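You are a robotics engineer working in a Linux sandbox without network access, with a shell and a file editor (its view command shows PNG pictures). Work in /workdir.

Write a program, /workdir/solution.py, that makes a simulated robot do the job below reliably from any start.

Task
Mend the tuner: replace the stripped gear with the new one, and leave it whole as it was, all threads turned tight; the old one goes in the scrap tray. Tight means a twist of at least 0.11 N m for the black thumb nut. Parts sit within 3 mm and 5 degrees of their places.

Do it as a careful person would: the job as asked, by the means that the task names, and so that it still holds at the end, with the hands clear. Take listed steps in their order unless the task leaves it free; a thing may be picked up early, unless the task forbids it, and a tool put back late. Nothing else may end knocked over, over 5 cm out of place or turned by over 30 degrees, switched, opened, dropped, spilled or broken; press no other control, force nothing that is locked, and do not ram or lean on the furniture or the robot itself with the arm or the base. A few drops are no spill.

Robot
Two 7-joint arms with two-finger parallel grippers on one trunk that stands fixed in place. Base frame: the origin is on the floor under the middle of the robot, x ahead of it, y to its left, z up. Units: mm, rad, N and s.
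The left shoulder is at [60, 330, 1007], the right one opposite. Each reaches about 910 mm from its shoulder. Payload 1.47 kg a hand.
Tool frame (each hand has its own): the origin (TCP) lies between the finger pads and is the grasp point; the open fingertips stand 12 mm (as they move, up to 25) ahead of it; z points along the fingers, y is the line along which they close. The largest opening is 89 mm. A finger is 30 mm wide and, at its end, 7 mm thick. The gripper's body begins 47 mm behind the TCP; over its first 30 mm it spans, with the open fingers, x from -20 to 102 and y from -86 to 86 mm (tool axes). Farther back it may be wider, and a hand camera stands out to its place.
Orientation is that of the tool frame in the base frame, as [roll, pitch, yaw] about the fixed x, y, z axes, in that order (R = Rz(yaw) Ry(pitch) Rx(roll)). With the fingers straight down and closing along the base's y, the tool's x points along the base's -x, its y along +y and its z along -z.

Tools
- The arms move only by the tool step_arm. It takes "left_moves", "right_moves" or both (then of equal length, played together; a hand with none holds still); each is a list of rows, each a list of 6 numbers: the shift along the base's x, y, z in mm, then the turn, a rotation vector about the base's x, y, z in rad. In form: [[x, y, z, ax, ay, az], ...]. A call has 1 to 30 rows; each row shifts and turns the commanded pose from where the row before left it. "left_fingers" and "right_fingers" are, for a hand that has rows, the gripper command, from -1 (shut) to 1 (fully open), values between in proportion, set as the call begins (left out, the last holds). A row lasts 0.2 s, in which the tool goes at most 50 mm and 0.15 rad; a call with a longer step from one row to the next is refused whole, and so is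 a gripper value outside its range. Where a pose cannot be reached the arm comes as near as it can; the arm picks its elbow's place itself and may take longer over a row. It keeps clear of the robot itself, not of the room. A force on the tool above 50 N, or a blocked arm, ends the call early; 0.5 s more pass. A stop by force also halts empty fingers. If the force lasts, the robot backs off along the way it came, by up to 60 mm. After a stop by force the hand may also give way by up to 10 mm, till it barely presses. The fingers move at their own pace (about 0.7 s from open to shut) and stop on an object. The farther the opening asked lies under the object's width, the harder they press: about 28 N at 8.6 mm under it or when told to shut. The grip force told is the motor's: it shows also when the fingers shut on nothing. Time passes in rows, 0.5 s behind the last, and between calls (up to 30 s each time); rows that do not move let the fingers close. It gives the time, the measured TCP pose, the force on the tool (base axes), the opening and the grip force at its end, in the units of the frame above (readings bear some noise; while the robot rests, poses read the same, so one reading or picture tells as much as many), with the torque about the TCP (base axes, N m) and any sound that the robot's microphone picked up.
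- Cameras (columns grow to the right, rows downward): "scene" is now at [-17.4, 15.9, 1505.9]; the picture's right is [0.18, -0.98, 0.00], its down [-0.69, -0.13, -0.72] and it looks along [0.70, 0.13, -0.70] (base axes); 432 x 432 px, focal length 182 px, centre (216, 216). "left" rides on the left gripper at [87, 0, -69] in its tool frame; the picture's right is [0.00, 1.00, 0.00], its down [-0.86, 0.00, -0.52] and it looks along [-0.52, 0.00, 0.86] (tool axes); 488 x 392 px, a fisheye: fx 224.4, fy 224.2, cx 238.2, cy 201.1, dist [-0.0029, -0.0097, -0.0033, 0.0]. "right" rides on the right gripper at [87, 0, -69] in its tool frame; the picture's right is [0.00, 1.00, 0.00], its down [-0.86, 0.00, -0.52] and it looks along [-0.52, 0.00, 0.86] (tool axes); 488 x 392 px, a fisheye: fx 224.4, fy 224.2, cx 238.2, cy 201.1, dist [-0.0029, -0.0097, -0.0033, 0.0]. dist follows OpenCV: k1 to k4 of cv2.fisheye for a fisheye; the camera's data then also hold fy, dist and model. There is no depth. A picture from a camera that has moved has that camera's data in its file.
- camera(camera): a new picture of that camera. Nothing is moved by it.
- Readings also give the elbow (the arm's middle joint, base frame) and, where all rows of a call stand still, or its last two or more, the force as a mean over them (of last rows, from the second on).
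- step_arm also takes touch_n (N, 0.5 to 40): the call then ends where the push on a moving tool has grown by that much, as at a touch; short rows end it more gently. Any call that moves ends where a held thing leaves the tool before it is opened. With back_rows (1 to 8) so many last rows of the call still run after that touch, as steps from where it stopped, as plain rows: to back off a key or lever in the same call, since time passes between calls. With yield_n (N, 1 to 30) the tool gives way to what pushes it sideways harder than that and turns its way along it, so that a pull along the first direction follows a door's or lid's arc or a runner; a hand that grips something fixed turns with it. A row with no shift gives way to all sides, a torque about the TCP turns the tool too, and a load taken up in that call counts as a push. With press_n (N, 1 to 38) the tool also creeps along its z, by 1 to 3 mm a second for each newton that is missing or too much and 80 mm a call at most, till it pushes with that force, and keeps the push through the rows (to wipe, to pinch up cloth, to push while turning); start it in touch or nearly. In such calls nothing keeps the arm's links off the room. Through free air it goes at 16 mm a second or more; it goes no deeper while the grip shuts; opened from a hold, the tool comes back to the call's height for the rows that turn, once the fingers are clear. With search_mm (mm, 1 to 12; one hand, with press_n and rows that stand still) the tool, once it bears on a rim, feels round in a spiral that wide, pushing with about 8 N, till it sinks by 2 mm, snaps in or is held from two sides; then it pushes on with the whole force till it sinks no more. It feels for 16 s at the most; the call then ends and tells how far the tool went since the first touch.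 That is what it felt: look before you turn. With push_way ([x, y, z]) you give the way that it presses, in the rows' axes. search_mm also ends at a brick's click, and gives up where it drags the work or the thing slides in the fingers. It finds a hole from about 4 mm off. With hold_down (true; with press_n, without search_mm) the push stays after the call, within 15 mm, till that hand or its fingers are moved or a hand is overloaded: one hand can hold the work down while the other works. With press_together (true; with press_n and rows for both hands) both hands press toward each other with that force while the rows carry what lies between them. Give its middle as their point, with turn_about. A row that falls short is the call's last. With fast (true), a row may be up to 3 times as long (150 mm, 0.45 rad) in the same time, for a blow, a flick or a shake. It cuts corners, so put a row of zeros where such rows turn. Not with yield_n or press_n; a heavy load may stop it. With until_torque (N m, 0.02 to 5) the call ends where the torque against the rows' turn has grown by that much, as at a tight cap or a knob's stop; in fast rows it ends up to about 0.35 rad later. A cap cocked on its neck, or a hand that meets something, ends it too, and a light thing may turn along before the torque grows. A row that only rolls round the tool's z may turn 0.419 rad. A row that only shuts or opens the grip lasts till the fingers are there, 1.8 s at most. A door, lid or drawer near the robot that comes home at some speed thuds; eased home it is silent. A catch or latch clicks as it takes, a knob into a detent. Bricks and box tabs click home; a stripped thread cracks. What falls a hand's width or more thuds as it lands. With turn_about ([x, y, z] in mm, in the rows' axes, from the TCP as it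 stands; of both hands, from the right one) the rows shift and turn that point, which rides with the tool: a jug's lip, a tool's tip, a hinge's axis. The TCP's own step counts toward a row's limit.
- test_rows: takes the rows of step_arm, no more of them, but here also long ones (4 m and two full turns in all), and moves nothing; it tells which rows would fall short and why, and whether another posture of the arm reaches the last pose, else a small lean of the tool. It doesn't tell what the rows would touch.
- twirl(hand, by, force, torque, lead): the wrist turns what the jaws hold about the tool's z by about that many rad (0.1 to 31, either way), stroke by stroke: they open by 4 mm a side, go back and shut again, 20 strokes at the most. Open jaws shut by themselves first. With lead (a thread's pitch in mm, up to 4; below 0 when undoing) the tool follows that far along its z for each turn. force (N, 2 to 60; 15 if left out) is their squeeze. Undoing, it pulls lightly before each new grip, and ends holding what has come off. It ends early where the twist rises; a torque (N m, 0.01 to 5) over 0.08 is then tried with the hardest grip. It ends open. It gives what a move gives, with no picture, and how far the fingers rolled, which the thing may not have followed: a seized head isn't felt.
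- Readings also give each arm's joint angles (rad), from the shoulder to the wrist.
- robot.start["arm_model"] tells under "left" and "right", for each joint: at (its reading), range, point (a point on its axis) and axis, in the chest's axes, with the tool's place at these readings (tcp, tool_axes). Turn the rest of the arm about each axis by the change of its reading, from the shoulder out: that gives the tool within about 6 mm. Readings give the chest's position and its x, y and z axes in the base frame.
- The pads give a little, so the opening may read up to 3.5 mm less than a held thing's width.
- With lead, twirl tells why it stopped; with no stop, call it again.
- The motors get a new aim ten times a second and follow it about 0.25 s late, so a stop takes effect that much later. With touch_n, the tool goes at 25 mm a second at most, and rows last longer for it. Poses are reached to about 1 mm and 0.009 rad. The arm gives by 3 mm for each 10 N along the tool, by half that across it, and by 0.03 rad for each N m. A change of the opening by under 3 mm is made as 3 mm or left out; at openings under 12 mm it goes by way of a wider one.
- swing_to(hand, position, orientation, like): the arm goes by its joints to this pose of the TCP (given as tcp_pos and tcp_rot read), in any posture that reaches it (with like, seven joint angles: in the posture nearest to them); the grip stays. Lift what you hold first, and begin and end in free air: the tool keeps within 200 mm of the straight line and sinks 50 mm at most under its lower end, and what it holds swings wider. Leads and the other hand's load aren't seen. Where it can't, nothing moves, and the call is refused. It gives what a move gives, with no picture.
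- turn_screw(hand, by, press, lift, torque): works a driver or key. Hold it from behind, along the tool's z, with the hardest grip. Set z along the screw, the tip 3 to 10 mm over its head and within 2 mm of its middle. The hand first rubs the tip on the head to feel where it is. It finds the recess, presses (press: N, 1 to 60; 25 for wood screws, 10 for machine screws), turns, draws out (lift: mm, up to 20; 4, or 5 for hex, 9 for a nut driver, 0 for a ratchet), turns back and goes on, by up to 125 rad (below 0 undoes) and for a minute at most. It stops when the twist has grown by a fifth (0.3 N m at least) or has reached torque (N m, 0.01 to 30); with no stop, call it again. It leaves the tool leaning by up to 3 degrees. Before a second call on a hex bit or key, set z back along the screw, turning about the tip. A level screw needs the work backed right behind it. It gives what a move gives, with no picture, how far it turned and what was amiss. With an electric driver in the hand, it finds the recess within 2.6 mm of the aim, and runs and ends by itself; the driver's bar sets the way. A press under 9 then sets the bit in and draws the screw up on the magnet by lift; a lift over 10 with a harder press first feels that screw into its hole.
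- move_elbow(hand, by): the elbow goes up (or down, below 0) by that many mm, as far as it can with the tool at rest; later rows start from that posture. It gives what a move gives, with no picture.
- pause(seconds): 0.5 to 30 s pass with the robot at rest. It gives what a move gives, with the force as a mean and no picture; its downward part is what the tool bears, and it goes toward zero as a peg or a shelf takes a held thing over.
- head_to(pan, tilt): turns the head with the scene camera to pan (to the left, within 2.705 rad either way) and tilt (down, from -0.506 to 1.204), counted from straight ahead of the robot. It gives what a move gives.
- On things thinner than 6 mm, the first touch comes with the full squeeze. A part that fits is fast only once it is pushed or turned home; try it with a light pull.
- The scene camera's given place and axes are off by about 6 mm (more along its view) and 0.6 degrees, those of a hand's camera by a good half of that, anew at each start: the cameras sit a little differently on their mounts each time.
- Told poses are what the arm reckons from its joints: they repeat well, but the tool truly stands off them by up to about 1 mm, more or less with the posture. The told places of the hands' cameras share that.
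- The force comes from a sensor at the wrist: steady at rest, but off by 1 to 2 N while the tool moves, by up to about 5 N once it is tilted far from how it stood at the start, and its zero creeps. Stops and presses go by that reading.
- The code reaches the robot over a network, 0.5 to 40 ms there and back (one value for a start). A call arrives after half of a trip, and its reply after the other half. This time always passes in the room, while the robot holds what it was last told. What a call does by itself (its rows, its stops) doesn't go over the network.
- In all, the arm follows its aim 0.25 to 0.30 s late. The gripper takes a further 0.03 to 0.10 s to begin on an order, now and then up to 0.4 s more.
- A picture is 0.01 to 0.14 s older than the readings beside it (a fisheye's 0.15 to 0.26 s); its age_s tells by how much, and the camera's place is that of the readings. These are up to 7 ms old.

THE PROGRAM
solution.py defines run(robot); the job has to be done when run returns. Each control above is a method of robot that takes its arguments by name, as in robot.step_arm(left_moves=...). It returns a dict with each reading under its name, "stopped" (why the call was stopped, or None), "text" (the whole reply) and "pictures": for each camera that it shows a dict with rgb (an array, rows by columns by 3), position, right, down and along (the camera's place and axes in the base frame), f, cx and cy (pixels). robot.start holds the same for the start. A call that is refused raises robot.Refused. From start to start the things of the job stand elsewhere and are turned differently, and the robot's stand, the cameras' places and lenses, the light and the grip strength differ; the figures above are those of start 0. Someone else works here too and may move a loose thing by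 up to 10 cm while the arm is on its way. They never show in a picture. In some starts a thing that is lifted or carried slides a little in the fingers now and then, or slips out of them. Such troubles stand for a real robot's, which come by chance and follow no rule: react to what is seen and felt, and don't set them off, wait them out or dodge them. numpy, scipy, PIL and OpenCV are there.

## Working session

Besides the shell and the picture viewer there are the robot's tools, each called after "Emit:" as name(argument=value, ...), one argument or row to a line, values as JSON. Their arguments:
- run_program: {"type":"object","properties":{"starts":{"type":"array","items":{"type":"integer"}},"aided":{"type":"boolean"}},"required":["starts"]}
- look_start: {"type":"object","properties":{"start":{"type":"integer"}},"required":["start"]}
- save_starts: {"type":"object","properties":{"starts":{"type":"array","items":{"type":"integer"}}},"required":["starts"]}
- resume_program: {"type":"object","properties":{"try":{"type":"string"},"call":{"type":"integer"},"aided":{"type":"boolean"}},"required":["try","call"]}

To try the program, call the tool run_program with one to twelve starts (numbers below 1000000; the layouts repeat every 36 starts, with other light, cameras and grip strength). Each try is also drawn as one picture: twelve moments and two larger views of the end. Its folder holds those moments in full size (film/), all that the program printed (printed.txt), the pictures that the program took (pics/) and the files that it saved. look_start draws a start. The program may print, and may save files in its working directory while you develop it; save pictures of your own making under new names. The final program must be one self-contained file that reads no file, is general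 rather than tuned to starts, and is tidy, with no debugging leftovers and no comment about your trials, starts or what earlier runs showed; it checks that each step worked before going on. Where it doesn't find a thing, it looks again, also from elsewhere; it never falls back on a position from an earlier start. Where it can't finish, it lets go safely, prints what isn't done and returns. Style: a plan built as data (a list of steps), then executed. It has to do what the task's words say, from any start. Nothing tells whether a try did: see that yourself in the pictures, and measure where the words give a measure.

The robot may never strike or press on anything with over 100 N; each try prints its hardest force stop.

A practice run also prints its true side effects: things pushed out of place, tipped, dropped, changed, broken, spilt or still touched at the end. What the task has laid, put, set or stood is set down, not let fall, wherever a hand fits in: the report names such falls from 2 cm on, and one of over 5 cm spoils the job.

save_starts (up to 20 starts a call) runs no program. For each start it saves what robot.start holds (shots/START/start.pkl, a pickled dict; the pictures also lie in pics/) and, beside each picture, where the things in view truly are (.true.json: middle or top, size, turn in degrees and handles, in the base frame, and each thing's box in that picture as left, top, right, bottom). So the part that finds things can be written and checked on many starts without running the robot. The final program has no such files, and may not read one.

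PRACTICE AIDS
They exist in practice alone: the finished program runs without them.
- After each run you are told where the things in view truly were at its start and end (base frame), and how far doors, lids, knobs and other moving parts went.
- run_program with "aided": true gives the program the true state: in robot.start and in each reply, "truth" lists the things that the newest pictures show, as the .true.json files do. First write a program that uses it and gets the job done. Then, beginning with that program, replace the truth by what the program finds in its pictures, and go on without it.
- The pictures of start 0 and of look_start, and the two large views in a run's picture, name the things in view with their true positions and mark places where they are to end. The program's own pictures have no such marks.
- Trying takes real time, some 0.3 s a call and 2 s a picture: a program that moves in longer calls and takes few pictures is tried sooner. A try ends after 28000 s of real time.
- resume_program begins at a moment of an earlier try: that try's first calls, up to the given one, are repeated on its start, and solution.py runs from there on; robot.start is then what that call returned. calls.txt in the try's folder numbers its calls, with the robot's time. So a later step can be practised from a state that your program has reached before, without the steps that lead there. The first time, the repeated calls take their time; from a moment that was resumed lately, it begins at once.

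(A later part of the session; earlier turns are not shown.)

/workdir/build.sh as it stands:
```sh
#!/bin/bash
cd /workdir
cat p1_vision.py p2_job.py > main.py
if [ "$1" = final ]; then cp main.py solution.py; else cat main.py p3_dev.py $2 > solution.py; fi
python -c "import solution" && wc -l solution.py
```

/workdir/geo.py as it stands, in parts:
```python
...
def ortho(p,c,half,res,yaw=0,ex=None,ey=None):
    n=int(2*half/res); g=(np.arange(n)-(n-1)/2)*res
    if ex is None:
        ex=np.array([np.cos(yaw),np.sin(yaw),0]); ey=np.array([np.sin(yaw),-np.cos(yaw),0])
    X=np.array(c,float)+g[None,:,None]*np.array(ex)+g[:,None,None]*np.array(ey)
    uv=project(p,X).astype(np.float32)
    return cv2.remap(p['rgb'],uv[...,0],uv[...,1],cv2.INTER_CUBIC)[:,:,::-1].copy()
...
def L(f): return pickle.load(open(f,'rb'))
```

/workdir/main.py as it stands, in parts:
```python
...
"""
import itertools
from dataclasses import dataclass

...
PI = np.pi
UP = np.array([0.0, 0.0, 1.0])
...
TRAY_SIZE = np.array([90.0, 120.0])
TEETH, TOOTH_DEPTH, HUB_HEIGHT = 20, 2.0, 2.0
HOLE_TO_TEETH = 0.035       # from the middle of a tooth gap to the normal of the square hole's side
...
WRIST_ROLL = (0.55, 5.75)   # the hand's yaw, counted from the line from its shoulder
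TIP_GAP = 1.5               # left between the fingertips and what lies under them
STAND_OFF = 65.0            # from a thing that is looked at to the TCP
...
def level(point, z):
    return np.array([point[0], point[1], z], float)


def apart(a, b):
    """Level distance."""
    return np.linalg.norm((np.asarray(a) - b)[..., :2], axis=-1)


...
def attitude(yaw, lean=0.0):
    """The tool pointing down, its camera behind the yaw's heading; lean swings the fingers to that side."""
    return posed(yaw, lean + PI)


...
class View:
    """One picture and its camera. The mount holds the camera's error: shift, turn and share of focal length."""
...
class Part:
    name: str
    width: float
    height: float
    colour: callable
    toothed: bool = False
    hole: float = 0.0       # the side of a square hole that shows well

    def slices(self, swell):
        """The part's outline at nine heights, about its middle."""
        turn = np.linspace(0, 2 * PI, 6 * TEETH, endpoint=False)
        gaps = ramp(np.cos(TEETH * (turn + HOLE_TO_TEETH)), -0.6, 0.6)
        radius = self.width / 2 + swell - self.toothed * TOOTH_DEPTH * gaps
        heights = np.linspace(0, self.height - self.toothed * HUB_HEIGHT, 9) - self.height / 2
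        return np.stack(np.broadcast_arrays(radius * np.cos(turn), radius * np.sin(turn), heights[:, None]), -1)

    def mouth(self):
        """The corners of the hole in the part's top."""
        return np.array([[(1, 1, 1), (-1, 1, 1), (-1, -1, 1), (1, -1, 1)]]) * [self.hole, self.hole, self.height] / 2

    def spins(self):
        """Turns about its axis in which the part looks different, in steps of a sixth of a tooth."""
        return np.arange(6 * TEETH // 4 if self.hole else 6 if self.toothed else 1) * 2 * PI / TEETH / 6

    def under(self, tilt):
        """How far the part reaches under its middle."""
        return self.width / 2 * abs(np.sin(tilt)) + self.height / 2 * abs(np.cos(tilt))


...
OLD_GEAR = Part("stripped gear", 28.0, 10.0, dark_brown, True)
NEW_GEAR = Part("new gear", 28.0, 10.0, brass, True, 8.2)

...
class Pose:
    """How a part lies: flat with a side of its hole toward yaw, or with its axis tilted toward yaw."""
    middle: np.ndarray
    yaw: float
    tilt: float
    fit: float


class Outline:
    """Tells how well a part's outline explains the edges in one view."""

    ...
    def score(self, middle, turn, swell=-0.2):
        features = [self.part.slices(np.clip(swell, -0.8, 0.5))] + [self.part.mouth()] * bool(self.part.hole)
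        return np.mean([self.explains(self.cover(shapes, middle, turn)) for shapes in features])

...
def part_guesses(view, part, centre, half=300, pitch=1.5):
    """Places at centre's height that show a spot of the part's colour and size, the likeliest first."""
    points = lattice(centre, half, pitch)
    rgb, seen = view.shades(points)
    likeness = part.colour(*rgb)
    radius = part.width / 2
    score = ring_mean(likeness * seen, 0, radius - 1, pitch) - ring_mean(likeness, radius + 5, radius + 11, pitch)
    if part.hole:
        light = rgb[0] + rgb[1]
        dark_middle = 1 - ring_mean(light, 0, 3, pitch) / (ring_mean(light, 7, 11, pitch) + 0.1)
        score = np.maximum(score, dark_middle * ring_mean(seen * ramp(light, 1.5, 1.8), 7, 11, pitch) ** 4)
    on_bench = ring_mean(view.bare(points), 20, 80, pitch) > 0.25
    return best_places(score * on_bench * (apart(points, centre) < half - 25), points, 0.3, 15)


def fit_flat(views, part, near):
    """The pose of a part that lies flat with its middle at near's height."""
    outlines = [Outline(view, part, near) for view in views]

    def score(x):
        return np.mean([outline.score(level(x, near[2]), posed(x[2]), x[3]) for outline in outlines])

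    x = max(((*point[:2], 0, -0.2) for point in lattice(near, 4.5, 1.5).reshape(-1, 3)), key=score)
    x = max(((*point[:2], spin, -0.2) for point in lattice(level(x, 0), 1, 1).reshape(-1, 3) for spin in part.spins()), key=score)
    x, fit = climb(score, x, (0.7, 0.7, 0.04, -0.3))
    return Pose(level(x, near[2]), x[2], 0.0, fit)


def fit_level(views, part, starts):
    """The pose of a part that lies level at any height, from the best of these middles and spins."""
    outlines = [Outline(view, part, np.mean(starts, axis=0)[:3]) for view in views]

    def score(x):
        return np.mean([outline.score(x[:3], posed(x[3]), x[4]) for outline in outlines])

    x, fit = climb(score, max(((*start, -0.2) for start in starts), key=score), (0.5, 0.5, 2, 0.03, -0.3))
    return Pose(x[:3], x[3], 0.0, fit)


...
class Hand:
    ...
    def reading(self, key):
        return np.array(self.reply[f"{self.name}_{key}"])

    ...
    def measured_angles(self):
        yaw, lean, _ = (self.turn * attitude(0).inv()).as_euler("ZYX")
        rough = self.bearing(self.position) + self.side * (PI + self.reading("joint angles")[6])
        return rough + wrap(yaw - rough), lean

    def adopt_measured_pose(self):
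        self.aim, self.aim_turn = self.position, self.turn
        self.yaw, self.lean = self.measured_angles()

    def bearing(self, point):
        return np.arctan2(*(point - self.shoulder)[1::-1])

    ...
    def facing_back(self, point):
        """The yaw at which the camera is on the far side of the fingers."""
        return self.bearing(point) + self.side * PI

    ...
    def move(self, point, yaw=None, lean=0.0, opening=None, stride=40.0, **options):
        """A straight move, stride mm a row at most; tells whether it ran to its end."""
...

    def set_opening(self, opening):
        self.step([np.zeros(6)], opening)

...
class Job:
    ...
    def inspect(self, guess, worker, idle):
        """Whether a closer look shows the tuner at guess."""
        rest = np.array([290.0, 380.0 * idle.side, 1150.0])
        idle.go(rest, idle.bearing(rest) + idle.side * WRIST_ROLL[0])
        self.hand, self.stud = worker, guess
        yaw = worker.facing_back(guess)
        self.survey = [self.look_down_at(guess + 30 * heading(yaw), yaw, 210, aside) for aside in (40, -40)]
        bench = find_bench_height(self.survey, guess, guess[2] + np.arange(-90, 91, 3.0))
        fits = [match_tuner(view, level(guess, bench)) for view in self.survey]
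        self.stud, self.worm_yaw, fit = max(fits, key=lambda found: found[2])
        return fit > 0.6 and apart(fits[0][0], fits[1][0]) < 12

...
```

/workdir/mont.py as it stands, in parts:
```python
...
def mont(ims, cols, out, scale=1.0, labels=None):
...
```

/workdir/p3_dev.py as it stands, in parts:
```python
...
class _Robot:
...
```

Emit:
resume_program(
  try="022_start8",
  call=192,
  aided=true,
)

```text
start 8: the program ran to its end; ended at 348 s after 2 calls; force stops 0; side effects: none; picture: runs/023_start8/film.png
truly, at the start (base frame, mm): new gear middle [720.0, -92.0, 865.0], turned -125.0 degrees; black thumb nut middle [636.0, -42.0, 914.0], turned -135.0 degrees; stripped gear middle [636.0, -42.0, 905.0], turned -135.0 degrees; scrap tray inside top [521.0, -187.0, 864.0], turned 56.0 degrees; scrap tray middle [521.0, -187.0, 871.0], turned 56.0 degrees; open gear tuner middle [612.0, -30.0, 893.0], turned -135.0 degrees; drill switch middle [752.0, -271.0, 1249.0], turned to -12.0 degrees (shut -12.0, open 12.0); maple chip middle [601.0, -332.0, 864.0], turned -158.0 degrees
truly, at the end (base frame, mm): new gear middle [720.0, -92.0, 865.0], turned -125.0 degrees; black thumb nut middle [670.0, -119.0, 864.0], turned -4.0 degrees; stripped gear middle [523.0, -187.0, 869.0], turned 157.0 degrees; scrap tray inside top [521.0, -187.0, 864.0], turned 56.0 degrees; open gear tuner middle [612.0, -31.0, 893.0], turned -135.0 degrees; walnut chip middle [778.0, -120.0, 865.0], turned -146.0 degrees; maple chip middle [838.0, -46.0, 865.0], turned -116.0 degrees; beige wood middle [849.0, -99.0, 883.0], slid to 0.0 (shut 0.0, open 15.0); maple heel block middle [849.0, -99.0, 875.0], turned -135.0 degrees; scrap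 tray middle [521.0, -187.0, 871.0], turned 56.0 degrees; walnut heel block middle [880.0, -173.0, 875.0], turned -135.0 degrees; mahogany brace middle [928.0, -58.0, 869.0], turned -135.0 degrees; maple chip middle [601.0, -332.0, 864.0], turned -158.0 degrees; maple brace middle [963.0, -16.0, 869.0], turned -135.0 degrees; drill chuck middle [792.0, -311.0, 1137.0], turned to 0.0 degrees (shut 0.0, open 360.0); drill switch middle [752.0, -271.0, 1249.0], turned to -12.0 degrees (shut -12.0, open 12.0)
truly, parts that move: drill switch turns from -12 (shut) to 12 (open) degrees: -12 at the start, -12 to -12 on the way, -12 at the end; drill chuck turns from 0 (shut) to 360 (open) degrees: 0 at the start, 0 to 0 on the way, 0 at the end; drill feed lever turns from 0 (shut) to 100 (open) degrees: -0 at the start, -0 to -0 on the way, -0 at the end; sander switch turns from -12 (shut) to 12 (open) degrees: -12 at the start, -12 to -12 on the way, -12 at the end; beige wood slides from 0 (shut) to 15 (open) mm: 0 at the start, 0 to 0 on the way, 0 at the end
6]
right_tcp_rot: [-3.138, 0.002, -0.921]
right_ft_force: [0.3, 0.5, 0.7]
right_moment: [-0.08, 0.05, 0.0]
right_opening: 88.9
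right_grasp_force: 0.0
right_joint angles: [3.063, -1.171, -1.644, 0.813, -1.225, 1.787, 1.681]
right_elbow: [335.0, -299.1, 1118.0]
right hand out of reach, approached as far as the arm can: row 1 (row 1: joint 1 at its end (1 is at the shoulder); short by 15.0 mm and 0.0 rad)
right joints allow a turn about the tool's z of: [1.396, -4.712]
chest position: [-0.1, 0.0, 1007.2]
chest axes: [[1.0, 0.0, 0.0], [0.0, 1.0, 0.0], [0.0, 0.0, 1.0]]
head pan, tilt: [-0.216, 0.799]
 347.4 SHORT [694.52 -76.44 950.2 ] got [683.3 -70.3 950.5] yaw -2.35 -> -4.52 got -4.07 lean 0.00 got -0.00 [ 3.06 -1.24 -1.56  0.83 -1.33  1.8   1.7 ] [ 341.  -300.1 1102. ]
 348.2 SHORT [ 669.45  -76.07 1020.2 ] got [678.8 -72.9 971.6] yaw -4.07 -> -4.07 got -4.06 lean 0.00 got -0.00 [ 3.06 -1.17 -1.64  0.81 -1.23  1.79  1.68] [ 335.  -299.1 1118. ]

{'left': {'at': [0.81996, -0.19007, -0.18012, 1.47847, -0.03403, 1.8483, -2.50769], 'range': [[-3.05433, 3.05433], [-2.02458, 2.05949], [-3.05433, 3.05433], [-0.05236, 3.15905], [-3.05433, 3.05433], [-1.65806, 3.10669], [-3.05433, 3.05433]], 'point': [[60.0, 330.0, 0.0], [60.0, 330.0, 0.0], [22.2, 370.5, 287.7], [63.7, 339.8, 297.5], [313.5, 159.8, 466.3], [313.5, 159.8, 466.3], [374.8, 114.6, 369.4]], 'axis': [[0.0, 0.0, -1.0], [0.7311, 0.6823, 0.0], [0.1289, -0.1381, -0.982], [0.5993, 0.7998, -0.0338], [-0.7749, 0.5689, -0.2755], [0.5921, 0.8059, -0.0012], [-0.0006, 0.0019, 1.0]], 'slides': [False, False, False, False, False, False, False], 'tcp': [374.9, 114.3, 219.6], 'tool_axes': [[-1.0, -0.0002, -0.0006], [-0.0002, 1.0, -0.0019], [0.0006, -0.0019, -1.0]]}, 'right': {'at': [1.23709, -0.58591, -0.47997, 1.886, -0.26494, 1.78111, -2.37103], 'range': [[-3.05433, 3.05433], [-2.02458, 2.05949], [-3.05433, 3.05433], [-0.05236, 3.15905], [-3.05433, 3.05433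], [-1.65806, 3.10669], [-3.05433, 3.05433]], 'point': [[60.0, -330.0, 0.0], [60.0, -330.0, 0.0], [6.9, -483.1, 244.1], [42.5, -454.4, 269.9], [285.6, -246.1, 414.3], [285.6, -246.1, 414.3], [340.1, -193.2, 317.2]], 'axis': [[0.0, 0.0, 1.0], [-0.9448, 0.3276, 0.0], [-0.1812, -0.5224, 0.8332], [-0.712, 0.6541, 0.2553], [0.7011, 0.682, 0.2079], [-0.6972, 0.7169, -0.0009], [0.0, -0.0012, -1.0]], 'slides': [False, False, False, False, False, False, False], 'tcp': [340.1, -193.4, 167.4], 'tool_axes': [[-1.0, -0.0009, 0.0], [-0.0009, 1.0, -0.0012], [0.0, -0.0012, -1.0]]}}
```

```bash
cd /workdir && cat > t_reach.py <<'E'
import numpy as np
from scipy.spatial.transform import Rotation as R
from scipy.optimize import least_squares
M={'at': [1.23709, -0.58591, -0.47997, 1.886, -0.26494, 1.78111, -2.37103], 'range': [[-3.05433, 3.05433], [-2.02458, 2.05949], [-3.05433, 3.05433], [-0.05236, 3.15905], [-3.05433, 3.05433], [-1.65806, 3.10669], [-3.05433, 3.05433]], 'point': [[60.0, -330.0, 0.0], [60.0, -330.0, 0.0], [6.9, -483.1, 244.1], [42.5, -454.4, 269.9], [285.6, -246.1, 414.3], [285.6, -246.1, 414.3], [340.1, -193.2, 317.2]], 'axis': [[0.0, 0.0, 1.0], [-0.9448, 0.3276, 0.0], [-0.1812, -0.5224, 0.8332], [-0.712, 0.6541, 0.2553], [0.7011, 0.682, 0.2079], [-0.6972, 0.7169, -0.0009], [0.0, -0.0012, -1.0]], 'tcp': [340.1, -193.4, 167.4], 'tool_axes': [[-1.0, -0.0009, 0.0], [-0.0009, 1.0, -0.0012], [0.0, -0.0012, -1.0]]}
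def fk(q):
    p=np.array(M['tcp']); A=np.array(M['tool_axes']).T
    for j in range(6,-1,-1):
        r=R.from_rotvec(np.array(M['axis'][j])/np.linalg.norm(M['axis'][j])*(q[j]-M['at'][j])).as_matrix(); o=np.array(M['point'][j])
        p=o+r@(p-o); A=r@A
    return p+[0,0,1007],A
print(fk([3.06,-1.24,-1.56,0.83,-1.33,1.8,1.7])[0])
lo,hi=np.array(M['range']).T.copy(); hi[0]=3.03; hi[1]=0
for z in (880,950,1020,1070):
  out=[]
  for b in (-0.4,-0.2,0,0.1,0.2,0.3,0.4,0.5,0.6,0.7,0.8,1.0):
    d=np.array([np.cos(b),np.sin(b),0]); n=np.array([-d[1],d[0],0])
    def res(q):
        p,A=fk(q); p=p-[60,-330,z]
        return np.r_[p@n,p[2],300*A[:2,2],0.02*(900-p@d)]
    s=least_squares(res,[2.8,-1.2,-1.5,1.0,-1.3,1.8,0],bounds=(lo,hi)); p,A=fk(s.x)
    out.append(round(np.linalg.norm(p+[0,0,247]-[60,-330,1007])))
  print(z,out)
E
python t_reach.py
```

```text
[681.97155551 -69.45519454 951.53885669]
880 [724, 724, 723, 722, 718, 709, 696, 679, 657, 632, 605, 546]
950 [722, 722, 722, 720, 717, 709, 697, 681, 661, 639, 616, 567]
1020 [719, 719, 719, 718, 715, 708, 697, 683, 667, 648, 628, 590]
1070 [717, 717, 716, 716, 713, 707, 698, 685, 671, 655, 638, 607]
```

```bash
cd /workdir && python - <<'E'
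import json,glob,numpy as np
def margin(p,side,z):
    d=np.array([p[0]-60,p[1]-330*side,z+247-1007]); b=-side*np.arctan2(d[1],d[0])
    return np.interp(b,[0,.1,.2,.3,.4,.5,.6,.7,.8,1],[722,720,717,709,697,681,661,639,616,567])-np.linalg.norm(d)
for s in range(36):
    T={}
    for f in glob.glob(f'shots/{s}/**/*.true.json',recursive=True):
        j=json.load(open(f)); j=j['things'] if isinstance(j,dict) and 'things' in j else j
        for t in j: T[t['name']]=t.get('centre',t.get('middle',t.get('top')))
    o=[T.get(k) for k in ('black thumb nut','new gear','scrap tray')]
    print(s,[None if p is None else [round(p[0]),round(p[1])] for p in o],'L',[None if p is None else round(margin(p,1,950)) for p in o],'R',[None if p is None else round(margin(p,-1,950)) for p in o])
E
```

```text
0 [[601, 64], [483, -13], None] L [56, 66, None] R [-41, 90, None]
1 [[566, -42], [566, -227], [686, 102]] L [-3, -168, 10] R [65, 167, -124]
2 [[601, -7], [495, -159], [691, 100]] L [4, -76, 5] R [15, 196, -126]
3 [[566, 99], [474, -31], None] L [105, 54, None] R [-52, 111, None]
4 [[530, -78], [407, -124], [600, 57]] L [-15, -15, 52] R [116, 228, -35]
5 [[566, 99], [644, 51], None] L [105, 15, None] R [-52, -57, None]
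6 [[495, -42], [622, -17], [373, -134]] L [34, -17, -19] R [109, 9, 254]
7 [[636, 28], [501, -57], None] L [6, 18, None] R [-35, 118, None]
8 [[636, -42], [720, -92], [521, -187]] L [-45, -139, -113] R [15, -23, 190]
9 [[601, 64], [568, -51], None] L [56, -11, None] R [-41, 71, None]
10 [[636, 28], [527, 27], None] L [6, 78, None] R [-35, 32, None]
11 [None, [489, -122], None] L [None, -38, None] R [None, 176, None]
12 [[566, -113], [488, -181], None] L [-64, -95, None] R [114, 213, None]
13 [[495, 28], [577, -63], [579, 145]] L [97, -27, 121] R [47, 73, -99]
14 [[566, 28], [658, 15], None] L [54, -19, None] R [9, -40, None]
15 [[530, -78], [441, -150], [634, 45]] L [-15, -50, 19] R [116, 228, -46]
16 [[601, -78], [543, -271], [674, 52]] L [-53, -201, -7] R [65, 197, -78]
17 [[636, 28], [467, 26], None] L [6, 109, None] R [-35, 62, None]
18 [[636, 28], [645, -73], None] L [6, -75, None] R [-35, 28, None]
19 [[636, 28], [696, -65], [494, -65]] L [6, -103, 13] R [-35, -17, 129]
20 [[636, 28], [640, -100], None] L [6, -94, None] R [-35, 47, None]
21 [[636, 28], [451, -61], [558, -107]] L [6, 35, -55] R [-35, 149, 116]
22 [[566, -42], [582, -149], [643, 81]] L [-3, -104, 35] R [65, 121, -80]
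23 [[601, -78], [527, -220], None] L [-53, -146, None] R [65, 198, None]
24 [[530, 64], [419, 61], None] L [105, 164, None] R [-3, 45, None]
25 [[636, 28], [600, -66], None] L [6, -42, None] R [-35, 58, None]
26 [[601, 64], [651, -82], [651, 183]] L [56, -86, 76] R [-41, 29, -170]
27 [[495, 28], [379, 7], [638, 114]] L [97, 126, 56] R [47, 111, -104]
28 [[495, 28], [370, 4], [632, 135]] L [97, 125, 72] R [47, 117, -118]
29 [[530, -7], [339, -91], None] L [47, 31, None] R [59, 223, None]
30 [[601, -78], [595, 13], [542, -214]] L [-53, 24, -146] R [65, 4, 183]
31 [[636, 28], [752, 35], None] L [6, -79, None] R [-35, -122, None]
32 [[566, 99], [410, 88], [457, -32]] L [105, 194, 60] R [-52, 21, 120]
33 [[601, -7], [431, -111], None] L [4, -8, None] R [15, 203, None]
34 [[601, -148], [419, -218], [719, -12]] L [-113, -113, -82] R [104, 287, -67]
35 [[566, 28], [554, -122], [664, 127]] L [54, -66, 41] R [9, 128, -130]
```

```bash
cd /workdir && cat > x1.py <<'E'

def run(robot):
    r = _Robot(robot); job = Job(r)
    def show(h, tag): print(tag, h.position, f"yaw {h.yaw:.2f} diff {h.measured_angles()[0] - h.bearing(h.position) - h.side * (PI + h.reading('joint angles')[6]):.2f}", h.reading("joint angles"), h.reading("elbow").round(), "t", h.reply["clock"])
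    for h in job.hands:
        s = h.side
        show(h, "start")
        q = h.reading("joint angles")
        try:
            h.reply = r.swing_to(hand=h.name, position=[450, 230 * s, 1150], orientation=list(attitude(h.yaw).as_euler("xyz")), like=[-0.5, 0.4, 0.9, 1.7, -0.3, 1.7, q[6]])
        except r.Refused as e: print("refused", e)
        h.adopt_measured_pose(); show(h, "swung")
        for p, roll in (([560, 100, 1070], 3), ([636, -28, 950], 3), ([636, -28, 950], 0.55), ([636, -28, 950], 5.75), ([640, -40, 940], 3), ([400, -60, 950], 3), ([370, 150, 950], 3), ([370, 150, 890], 3), ([700, 200, 950], 3), ([620, -60, 950], 3), ([340, 200, 1120], 3), ([290, 380, 1150], 3)):
            p = np.array(p, float) * [1, s, 1]
            p[2] = max(p[2], 960)
            ok = h.move(p, h.bearing(p) + s * roll); show(h, str(ok))
E
./build.sh dev x1.py
```

```text
1476 solution.py
```

Emit:
run_program(
  starts=[8],
)

```text
start 8: the program ran to its end; ended at 90 s after 28 calls; force stops 0; side effects: none; picture: runs/024_start8/film.png
truly, at the start (base frame, mm): new gear middle [720.0, -92.0, 865.0], turned -125.0 degrees; black thumb nut middle [636.0, -42.0, 914.0], turned -135.0 degrees; stripped gear middle [636.0, -42.0, 905.0], turned -135.0 degrees; scrap tray inside top [521.0, -187.0, 864.0], turned 56.0 degrees; scrap tray middle [521.0, -187.0, 871.0], turned 56.0 degrees; open gear tuner middle [612.0, -30.0, 893.0], turned -135.0 degrees; drill switch middle [752.0, -271.0, 1249.0], turned to -12.0 degrees (shut -12.0, open 12.0); maple chip middle [601.0, -332.0, 864.0], turned -158.0 degrees
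truly, at the end (base frame, mm): new gear middle [720.0, -92.0, 865.0], turned -125.0 degrees; stripped gear middle [636.0, -42.0, 905.0], turned -135.0 degrees; scrap tray inside top [521.0, -187.0, 864.0], turned 56.0 degrees; scrap tray middle [521.0, -187.0, 871.0], turned 56.0 degrees; maple chip middle [601.0, -332.0, 864.0], turned -158.0 degrees
truly, parts that move: drill switch turns from -12 (shut) to 12 (open) degrees: -12 at the start, -12 to -12 on the way, -12 at the end; drill chuck turns from 0 (shut) to 360 (open) degrees: 0 at the start, 0 to 0 on the way, 0 at the end; drill feed lever turns from 0 (shut) to 100 (open) degrees: -0 at the start, -0 to -0 on the way, -0 at the end
 -0.03] [ 297.  202. 1134.] t 29.0
True [400.1 -59.4 959.6] yaw 2.15 diff -0.13 [ 0.12  0.23  0.8   1.86 -0.18  1.13 -0.01] [ 157.  280. 1284.] t 31.3
True [370.3 150.2 960. ] yaw 2.47 diff 0.21 [-0.08 -0.43  0.55  2.42  0.25  1.11 -0.36] [ -20.  296. 1292.] t 33.5
True [370.4 149.9 960. ] yaw 2.47 diff 0.21 [-0.08 -0.43  0.55  2.42  0.25  1.11 -0.35] [ -20.  296. 1292.] t 34.6
True [699.9 200.5 959.9] yaw 2.80 diff -0.13 [-0.04  0.72  0.41  1.08 -0.27  1.4  -0.02] [ 290.  318. 1195.] t 37.4
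True [619.4 -60.1 960.4] yaw 2.39 diff -0.12 [ 0.42  0.91  0.46  0.76 -0.35  1.53 -0.02] [ 288.  202. 1149.] t 39.8
True [ 340.4  199.5 1119.6] yaw 2.57 diff 0.21 [-0.07 -0.59  0.34  2.1   0.18  1.61 -0.36] [ -61.  305. 1278.] t 42.9
True [ 289.9  379.2 1149.3] yaw 3.21 diff 0.06 [-0.33 -0.76  0.06  2.14  0.04  1.76 -0.2 ] [ -95.  274. 1255.] t 44.9
start [ 340.1 -193.3 1174.3] yaw 0.00 diff 0.32 [ 1.24 -0.59 -0.48  1.89 -0.27  1.78 -2.37] [  43. -454. 1277.] t 0.0
swung [ 450.  -230.  1149.8] yaw 0.00 diff -0.10 [-0.28 -0.25  0.44  1.74  0.1   1.62 -2.99] [  42. -301. 1303.] t 47.3
True [ 560.  -100.  1069.9] yaw -2.57 diff 0.12 [-0.08  0.31  0.63  1.42 -0.18  1.48 -0.03] [ 191. -309. 1273.] t 52.3
True [636.5  27.6 960.7] yaw -2.44 diff 0.15 [ 0.32  0.9   0.54  0.81 -0.41  1.51  0.01] [ 295. -223. 1155.] t 54.3
True [636.2  27.8 959.8] yaw 0.01 diff 0.23 [ 0.21  0.98  0.87  0.79 -0.68  1.58 -2.36] [ 307. -235. 1143.] t 59.0
True [636.   27.8 960. ] yaw -5.19 diff 0.05 [ 0.48  0.84  0.16  0.84 -0.12  1.47  2.65] [ 280. -205. 1164.] t 68.7
True [640.9  41.  960.7] yaw -2.43 diff 0.11 [ 0.41  0.99  0.47  0.61 -0.39  1.59 -0.03] [ 298. -199. 1128.] t 74.1
True [399.4  60.4 959. ] yaw -2.15 diff 0.13 [ 0.14  0.22  0.78  1.86 -0.18  1.13 -0.01] [ 155. -280. 1284.] t 76.5
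True [ 370.1 -149.6  959.8] yaw -2.47 diff -0.21 [-0.07 -0.43  0.54  2.42  0.24  1.11 -0.35] [ -20. -297. 1292.] t 78.6
True [ 370.2 -149.3  959.8] yaw -2.47 diff -0.21 [-0.07 -0.43  0.54  2.42  0.24  1.11 -0.35] [ -20. -297. 1292.] t 79.8
True [ 700.6 -200.   960.1] yaw -2.80 diff 0.13 [-0.03  0.72  0.41  1.07 -0.27  1.4  -0.02] [ 291. -317. 1194.] t 82.5
True [619.8  59.7 960.2] yaw -2.39 diff 0.13 [ 0.41  0.93  0.5   0.74 -0.39  1.54 -0.01] [ 290. -202. 1145.] t 84.9
True [ 340.6 -199.7 1119.6] yaw -2.57 diff -0.22 [-0.09 -0.6   0.35  2.1   0.19  1.61 -0.36] [ -63. -301. 1276.] t 88.1
True [ 289.6 -379.9 1149.6] yaw -3.21 diff -0.06 [-0.32 -0.76  0.05  2.14  0.04  1.76 -0.2 ] [ -95. -276. 1256.] t 90.0
```

```bash
cd /workdir && python - <<'E'
from geo import *; from mont import mont
import glob,re
ims=[];lab=[]
for r in sorted(glob.glob('runs/02[12]_*')):
    k=0
    for f in sorted(glob.glob(r+'/v*.pkl')):
        d=L(f)
        if d['who'].startswith('look_down_at') and 'old' in d['known'] and d['known']['old']['centre'][2]<875:
            t=d['known']['old']; c=np.array(t['centre'])+[0,0,3]
            if np.linalg.norm(c[:2]-np.array(d['pic']['position'])[:2])<70 and k<1:
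                ims.append(ortho(d['pic'],c,22,0.18,np.radians(t['yaw']))); lab.append(r[5:]+' '+str(t['tilt'])); k+=1
mont(ims,6,'v/a.png',1.0,lab)
E
grep -h "find_part.*stripped" runs/02[12]_*/log.txt | sed 's/.*-> //' | head -30
```

```text
Pose[[738.9  150.65 866.1 ] yaw 13.8 tilt 0.00 fit 0.59]
Pose[[672.98  53.31 870.41] yaw 103.2 tilt 0.58 fit 0.57]
Pose[[739.73 132.5  865.4 ] yaw 0.8 tilt 0.00 fit 0.58]
Pose[[682.98 191.15 865.4 ] yaw 5.1 tilt 0.00 fit 0.61]
Pose[[711.07 152.06 865.3 ] yaw 13.3 tilt 0.00 fit 0.65]
Pose[[733.08 159.43 865.1 ] yaw 3.5 tilt 0.00 fit 0.59]
Pose[[686.21 101.39 865.1 ] yaw 15.7 tilt 0.00 fit 0.63]
Pose[[719.85  14.02 864.4 ] yaw 7.5 tilt 0.00 fit 0.60]
Pose[[742.28 132.01 867.97] yaw 0.8 tilt 0.00 fit 0.58]
Pose[[740.29 140.9  868.11] yaw 1.3 tilt 0.00 fit 0.60]
Pose[[672.11 145.64 868.07] yaw 6.9 tilt 0.00 fit 0.63]
Pose[[651.44 183.96 864.8 ] yaw 4.0 tilt 0.00 fit 0.64]
Pose[[ 568.51 -145.23  865.2 ] yaw 1.5 tilt 0.00 fit 0.64]
Pose[[ 522.03 -188.06  870.17] yaw 7.8 tilt 0.00 fit 0.44]
Pose[[622.45 -93.97 865.2 ] yaw 11.0 tilt 0.00 fit 0.28]
Pose[[597.54 -38.44 888.63] yaw 15.6 tilt 0.00 fit 0.29]
Pose[[601.72 -68.61 920.9 ] yaw 205.0 tilt -0.68 fit 0.31]
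Pose[[617.4  -89.2  876.47] yaw 4.7 tilt 0.00 fit 0.23]
Pose[[597.21 -38.95 888.81] yaw -6.5 tilt 0.00 fit 0.29]
Pose[[582.07 -55.76 865.2 ] yaw -0.6 tilt 0.00 fit 0.34]
Pose[[622.88 -94.09 865.2 ] yaw 11.5 tilt 0.00 fit 0.27]
Pose[[623.32 -77.52 894.11] yaw 221.8 tilt -0.90 fit 0.28]
Pose[[622.9  -94.01 865.2 ] yaw 12.0 tilt 0.00 fit 0.27]
Pose[[602.75 -68.15 897.08] yaw -1.7 tilt 0.00 fit 0.24]
Pose[[ 778.   -119.65  867.66] yaw 309.0 tilt 1.23 fit 0.60]
Pose[[ 783.39 -135.27  923.02] yaw 52.0 tilt 0.66 fit 0.47]
Pose[[ 778.92 -118.03  864.34] yaw 323.2 tilt -1.42 fit 0.59]
Pose[[ 783.39 -135.27  923.02] yaw 52.0 tilt 0.66 fit 0.47]
Pose[[ 785.87 -134.02  919.97] yaw 49.7 tilt 0.66 fit 0.51]
Pose[[ 778.72 -119.59  866.02] yaw 308.3 tilt 1.22 fit 0.59]
```

View /workdir/v/a.png

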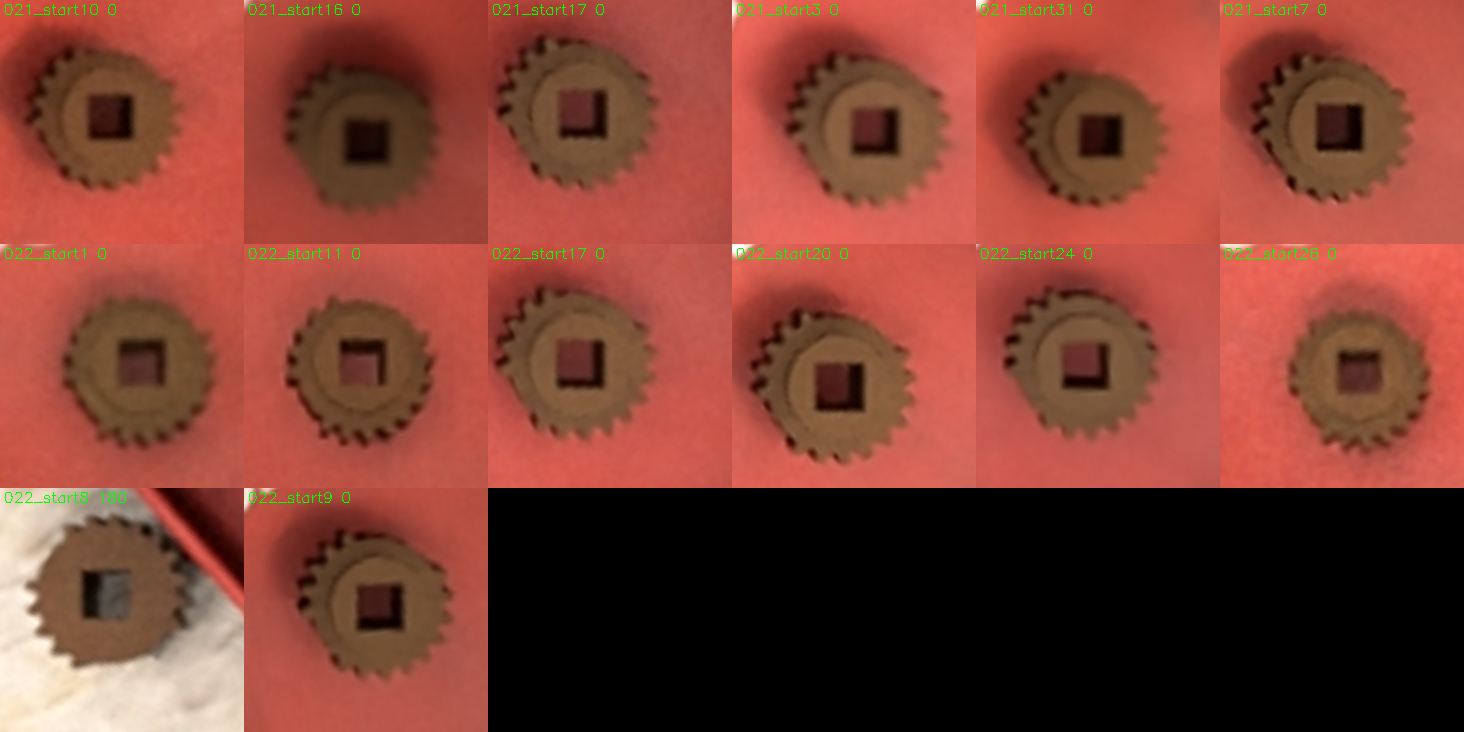

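```bash
cd /workdir && python - <<'E'
import re
v=open('p1_vision.py').read(); j=open('p2_job.py').read()
def rep(s,a,b):
    assert s.count(a)==1,(s.count(a),a); return s.replace(a,b)
v=rep(v,"from dataclasses import dataclass","from dataclasses import dataclass, replace")
v=rep(v,"""    toothed: bool = False
    hole: float = 0.0       # the side of a square hole that shows well
""","""    toothed: bool = False
    hub_down: bool = False
""")
v=rep(v,"""        heights = np.linspace(0, self.height - self.toothed * HUB_HEIGHT, 9) - self.height / 2
""","""        heights = np.linspace(0, self.height - self.toothed * HUB_HEIGHT, 9) - self.height / 2 + self.hub_down * HUB_HEIGHT
""")
v=rep(v,'''        """The corners of the hole in the part's top."""
        return np.array([[(1, 1, 1), (-1, 1, 1), (-1, -1, 1), (1, -1, 1)]]) * [self.hole, self.hole, self.height] / 2
''','''        """The corners of the square hole in a gear's top."""
        return np.array([[(1, 1, 1), (-1, 1, 1), (-1, -1, 1), (1, -1, 1)]]) * [HOLE, HOLE, self.height] / 2
''')
v=rep(v,"6 * TEETH // 4 if self.hole else 6 if self.toothed else 1","6 * TEETH // 4 if self.toothed else 1")
v=rep(v,"brass, True, 8.2)","brass, True)")
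v=rep(v,"TEETH, TOOTH_DEPTH, HUB_HEIGHT = 20, 2.0, 2.0","TEETH, TOOTH_DEPTH, HUB_HEIGHT, HOLE = 20, 2.0, 2.0, 8.2")
v=rep(v,"[self.part.mouth()] * bool(self.part.hole)","[self.part.mouth()] * self.part.toothed")
v=rep(v,"    if part.hole:\n        light","    if part is NEW_GEAR:    # glare can wash its colour out\n        light")
v=rep(v,"""    fit: float


class Outline""","""    fit: float
    hub_down: bool = False


class Outline""")
v=rep(v,"    return Pose(level(x, near[2]), x[2], 0.0, fit)","    return Pose(level(x, near[2]), x[2], 0.0, fit, part.hub_down)")
v=rep(v,"    return Pose(x[:3], x[3], 0.0, fit)","    return Pose(x[:3], x[3], 0.0, fit, part.hub_down)")
open('p1_vision.py','w').write(v)

j=rep(j,'''    def set_opening(self, opening):''','''    def raise_elbow(self, place):
        """Swings to the place in a posture with all joints far from their ends."""
        with contextlib.suppress(self.robot.Refused):
            self.reply = self.robot.swing_to(hand=self.name, position=place.tolist(), like=ELBOW_UP,
                                             orientation=attitude(self.facing_back(place)).as_euler("xyz").tolist())
        self.adopt_measured_pose()

    def set_opening(self, opening):''')
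j=rep(j,'''        self.hand, self.stud = worker, guess
''','''        if worker is not self.hand:
            worker.raise_elbow(np.array([450.0, 230.0 * worker.side, 1150.0]))
        self.hand, self.stud = worker, guess
''')
open('p2_job.py','w').write(j)
v=open('p1_vision.py').read()
v=rep(v,"import itertools","import contextlib\nimport itertools")
v=rep(v,"TIP_GAP = 1.5 ","ELBOW_UP = [-0.3, -0.2, 0.5, 1.7, 0.0, 1.6, 0.0]    # joint angles\nTIP_GAP = 1.5 ")
open('p1_vision.py','w').write(v)
E
./build.sh dev; cat > t_flip.py <<'E'
import sys,glob,re,pickle,numpy as np
from main import *
np.set_printoptions(suppress=True,precision=2)
def V(f):
    d=pickle.load(open(f,'rb')); return View(d['pic'],d['mount'],d['opening']),d
for r in sys.argv[2:]:
    for l in open(r+'/log.txt'):
        m=re.search(r'find_part \(v(\d+), v(\d+)\) (\w+) gear \[(.*?)\]',l)
        if not m or m.group(3)!=sys.argv[1]: continue
        (a,d),(b,d2)=V(f'{r}/v{int(m.group(1)):03d}.pkl'),V(f'{r}/v{int(m.group(2)):03d}.pkl')
        t=d2['known']['new' if m.group(3)=='new' else 'old']; part=NEW_GEAR if m.group(3)=='new' else OLD_GEAR
        g=np.array(m.group(4).split(),float)
        out=[]
        p=fit_flat([a,b],part,g)
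        for hd in (False,True):
            q=fit_level([a,b],replace(part,hub_down=hd),[(*(p.middle+dz*UP),p.yaw) for dz in (0,-1,2,4)]); out.append(f'{q.fit:.3f} dz {q.middle[2]-t["centre"][2]:.1f}')
        print(r[5:],t['tilt'],f'off {apart(p.middle,np.array(t["centre"])):.1f} flat {p.fit:.2f}',out)
E
python t_flip.py stripped runs/02[12]_* > a.txt & python t_flip.py new runs/02[12]_* > b.txt; wait; cat a.txt b.txt
```

```text
1472 solution.py
021_start10 0 off 1.2 flat 0.56 ['0.688 dz 0.3', '0.654 dz 0.1']
021_start16 0 off 1.1 flat 0.61 ['0.705 dz -0.5', '0.681 dz -1.2']
021_start17 0 off 1.4 flat 0.51 ['0.610 dz -0.9', '0.569 dz -1.5']
021_start3 0 off 1.4 flat 0.53 ['0.676 dz -0.4', '0.635 dz -0.7']
021_start31 0 off 0.3 flat 0.63 ['0.713 dz -0.7', '0.678 dz -1.4']
021_start7 0 off 1.3 flat 0.65 ['0.679 dz -2.5', '0.639 dz -3.2']
022_start1 0 off 0.2 flat 0.62 ['0.694 dz -1.0', '0.665 dz -1.5']
022_start11 0 off 1.3 flat 0.50 ['0.592 dz -1.6', '0.560 dz -1.9']
022_start17 0 off 1.3 flat 0.44 ['0.599 dz 0.7', '0.562 dz 0.3']
022_start20 0 off 1.4 flat 0.48 ['0.673 dz 0.6', '0.632 dz -0.2']
022_start24 0 off 2.6 flat 0.46 ['0.596 dz 0.3', '0.558 dz -0.4']
022_start26 0 off 0.7 flat 0.64 ['0.701 dz -1.4', '0.681 dz -1.9']
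022_start8 180 off 0.9 flat 0.60 ['0.601 dz 0.5', '0.592 dz -0.6']
022_start8 180 off 1.2 flat 0.47 ['0.651 dz -0.0', '0.616 dz -0.2']
022_start8 180 off 136.1 flat 0.21 ['0.207 dz -3.9', '0.207 dz -5.4']
022_start8 180 off 168.1 flat 0.22 ['0.218 dz -2.7', '0.218 dz -3.9']
022_start8 180 off 153.0 flat 0.22 ['0.221 dz -4.0', '0.219 dz -5.4']
022_start8 180 off 136.7 flat 0.19 ['0.187 dz -5.3', '0.183 dz -5.0']
022_start8 180 off 161.0 flat 0.22 ['0.220 dz -4.7', '0.219 dz -5.5']
022_start8 180 off 145.0 flat 0.22 ['0.222 dz -4.5', '0.220 dz -7.0']
022_start8 180 off 136.8 flat 0.21 ['0.211 dz -7.7', '0.213 dz -8.4']
022_start8 180 off 170.2 flat 0.21 ['0.214 dz -2.4', '0.216 dz -3.7']
022_start8 180 off 137.2 flat 0.20 ['0.209 dz -6.1', '0.208 dz -8.0']
022_start8 180 off 145.1 flat 0.22 ['0.223 dz -3.9', '0.217 dz -6.6']
022_start8 180 off 253.6 flat 0.29 ['0.287 dz -3.8', '0.284 dz -5.3']
022_start8 180 off 306.9 flat 0.24 ['0.236 dz -3.9', '0.228 dz -6.3']
022_start8 180 off 266.1 flat 0.28 ['0.280 dz -3.9', '0.279 dz -4.9']
022_start8 180 off 306.9 flat 0.24 ['0.236 dz -3.9', '0.228 dz -6.3']
022_start8 180 off 306.5 flat 0.22 ['0.226 dz -3.5', '0.224 dz -6.0']
022_start8 180 off 266.3 flat 0.27 ['0.273 dz -3.9', '0.270 dz -6.1']
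022_start8 180 off 306.5 flat 0.22 ['0.226 dz -3.5', '0.224 dz -6.0']
022_start9 0 off 1.0 flat 0.58 ['0.641 dz -1.7', '0.604 dz -2.3']
021_start10 0 off 0.9 flat 0.64 ['0.666 dz -0.3', '0.662 dz -0.4']
021_start10 0 off 1.3 flat 0.65 ['0.655 dz 0.9', '0.641 dz 0.6']
021_start16 0 off 1.4 flat 0.67 ['0.682 dz -0.9', '0.692 dz -1.3']
021_start17 0 off 0.4 flat 0.63 ['0.632 dz 0.4', '0.643 dz 0.1']
021_start17 0 off 0.7 flat 0.60 ['0.612 dz -0.2', '0.586 dz -0.3']
021_start17 0 off 17.1 flat 0.17 ['0.173 dz -39.5', '0.185 dz -39.4']
021_start17 0 off 10.4 flat 0.18 ['0.183 dz -39.2', '0.213 dz -34.8']
021_start17 0 off 9.9 flat 0.17 ['0.181 dz -37.0', '0.180 dz -36.3']
021_start17 0 off 23.0 flat 0.22 ['0.215 dz -39.3', '0.220 dz -39.7']
021_start17 0 off 13.3 flat 0.14 ['0.140 dz -38.4', '0.141 dz -39.0']
021_start17 0 off 9.8 flat 0.16 ['0.169 dz -38.4', '0.167 dz -39.6']
021_start17 0 off 8.9 flat 0.17 ['0.186 dz -37.1', '0.182 dz -38.2']
021_start17 0 off 7.9 flat 0.16 ['0.164 dz -38.7', '0.160 dz -39.5']
021_start3 0 off 0.4 flat 0.64 ['0.644 dz 0.8', '0.653 dz 0.3']
021_start3 0 off 1.0 flat 0.65 ['0.653 dz 0.6', '0.644 dz 0.3']
021_start31 0 off 0.9 flat 0.58 ['0.588 dz 0.3', '0.618 dz 0.2']
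021_start31 0 off 0.2 flat 0.64 ['0.645 dz -1.3', '0.663 dz -1.5']
021_start7 0 off 0.5 flat 0.65 ['0.649 dz -0.1', '0.665 dz -0.6']
021_start7 0 off 0.4 flat 0.61 ['0.625 dz -0.6', '0.640 dz -1.1']
022_start1 0 off 1.5 flat 0.61 ['0.636 dz -1.9', '0.638 dz -1.4']
022_start1 0 off 0.6 flat 0.67 ['0.690 dz -1.5', '0.697 dz -1.7']
022_start11 0 off 0.8 flat 0.65 ['0.647 dz -0.6', '0.661 dz -1.0']
022_start17 0 off 0.5 flat 0.63 ['0.632 dz 0.4', '0.652 dz 0.2']
022_start17 0 off 0.3 flat 0.62 ['0.623 dz 0.4', '0.641 dz -0.1']
022_start20 0 off 1.8 flat 0.59 ['0.606 dz 1.1', '0.615 dz 1.0']
022_start20 0 off 1.6 flat 0.61 ['0.609 dz 0.4', '0.620 dz 0.2']
022_start20 0 off 1.6 flat 0.61 ['0.621 dz -0.3', '0.638 dz -0.6']
022_start24 0 off 2.2 flat 0.64 ['0.641 dz 0.3', '0.659 dz 0.4']
022_start26 0 off 1.1 flat 0.60 ['0.618 dz -1.8', '0.633 dz -2.0']
022_start9 0 off 0.2 flat 0.61 ['0.623 dz -1.5', '0.638 dz -1.6']
```

```bash
cd /workdir && python - <<'E'
from geo import *; from mont import mont
import glob,re
ims=[];lab=[]
for r in sorted(glob.glob('runs/02[12]_*'))[:12]:
    got={}
    for f in sorted(glob.glob(r+'/v*.pkl')):
        d=L(f)
        if 'new' in d['known'] and d['known']['new']['centre'][2]<875 and 'old' in d['known'] and d['known']['old']['centre'][2]<875:
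            t=d['known']['new']; c=np.array(t['centre'])+[0,0,3]
            w=d['who'].split('/')[0]
            if np.linalg.norm(c[:2]-np.array(d['pic']['position'])[:2])<100 and w in('look_down_at','take'):
                got.setdefault(w,[]).append(ortho(d['pic'],c,20,0.165,np.radians(t['yaw'])))
    ims+=[got['look_down_at'][-1],got['take'][-1]]; lab+=[r[5:],'']
mont(ims,6,'v/a.png',1.0,lab)
E
```

```text
(no output)
```

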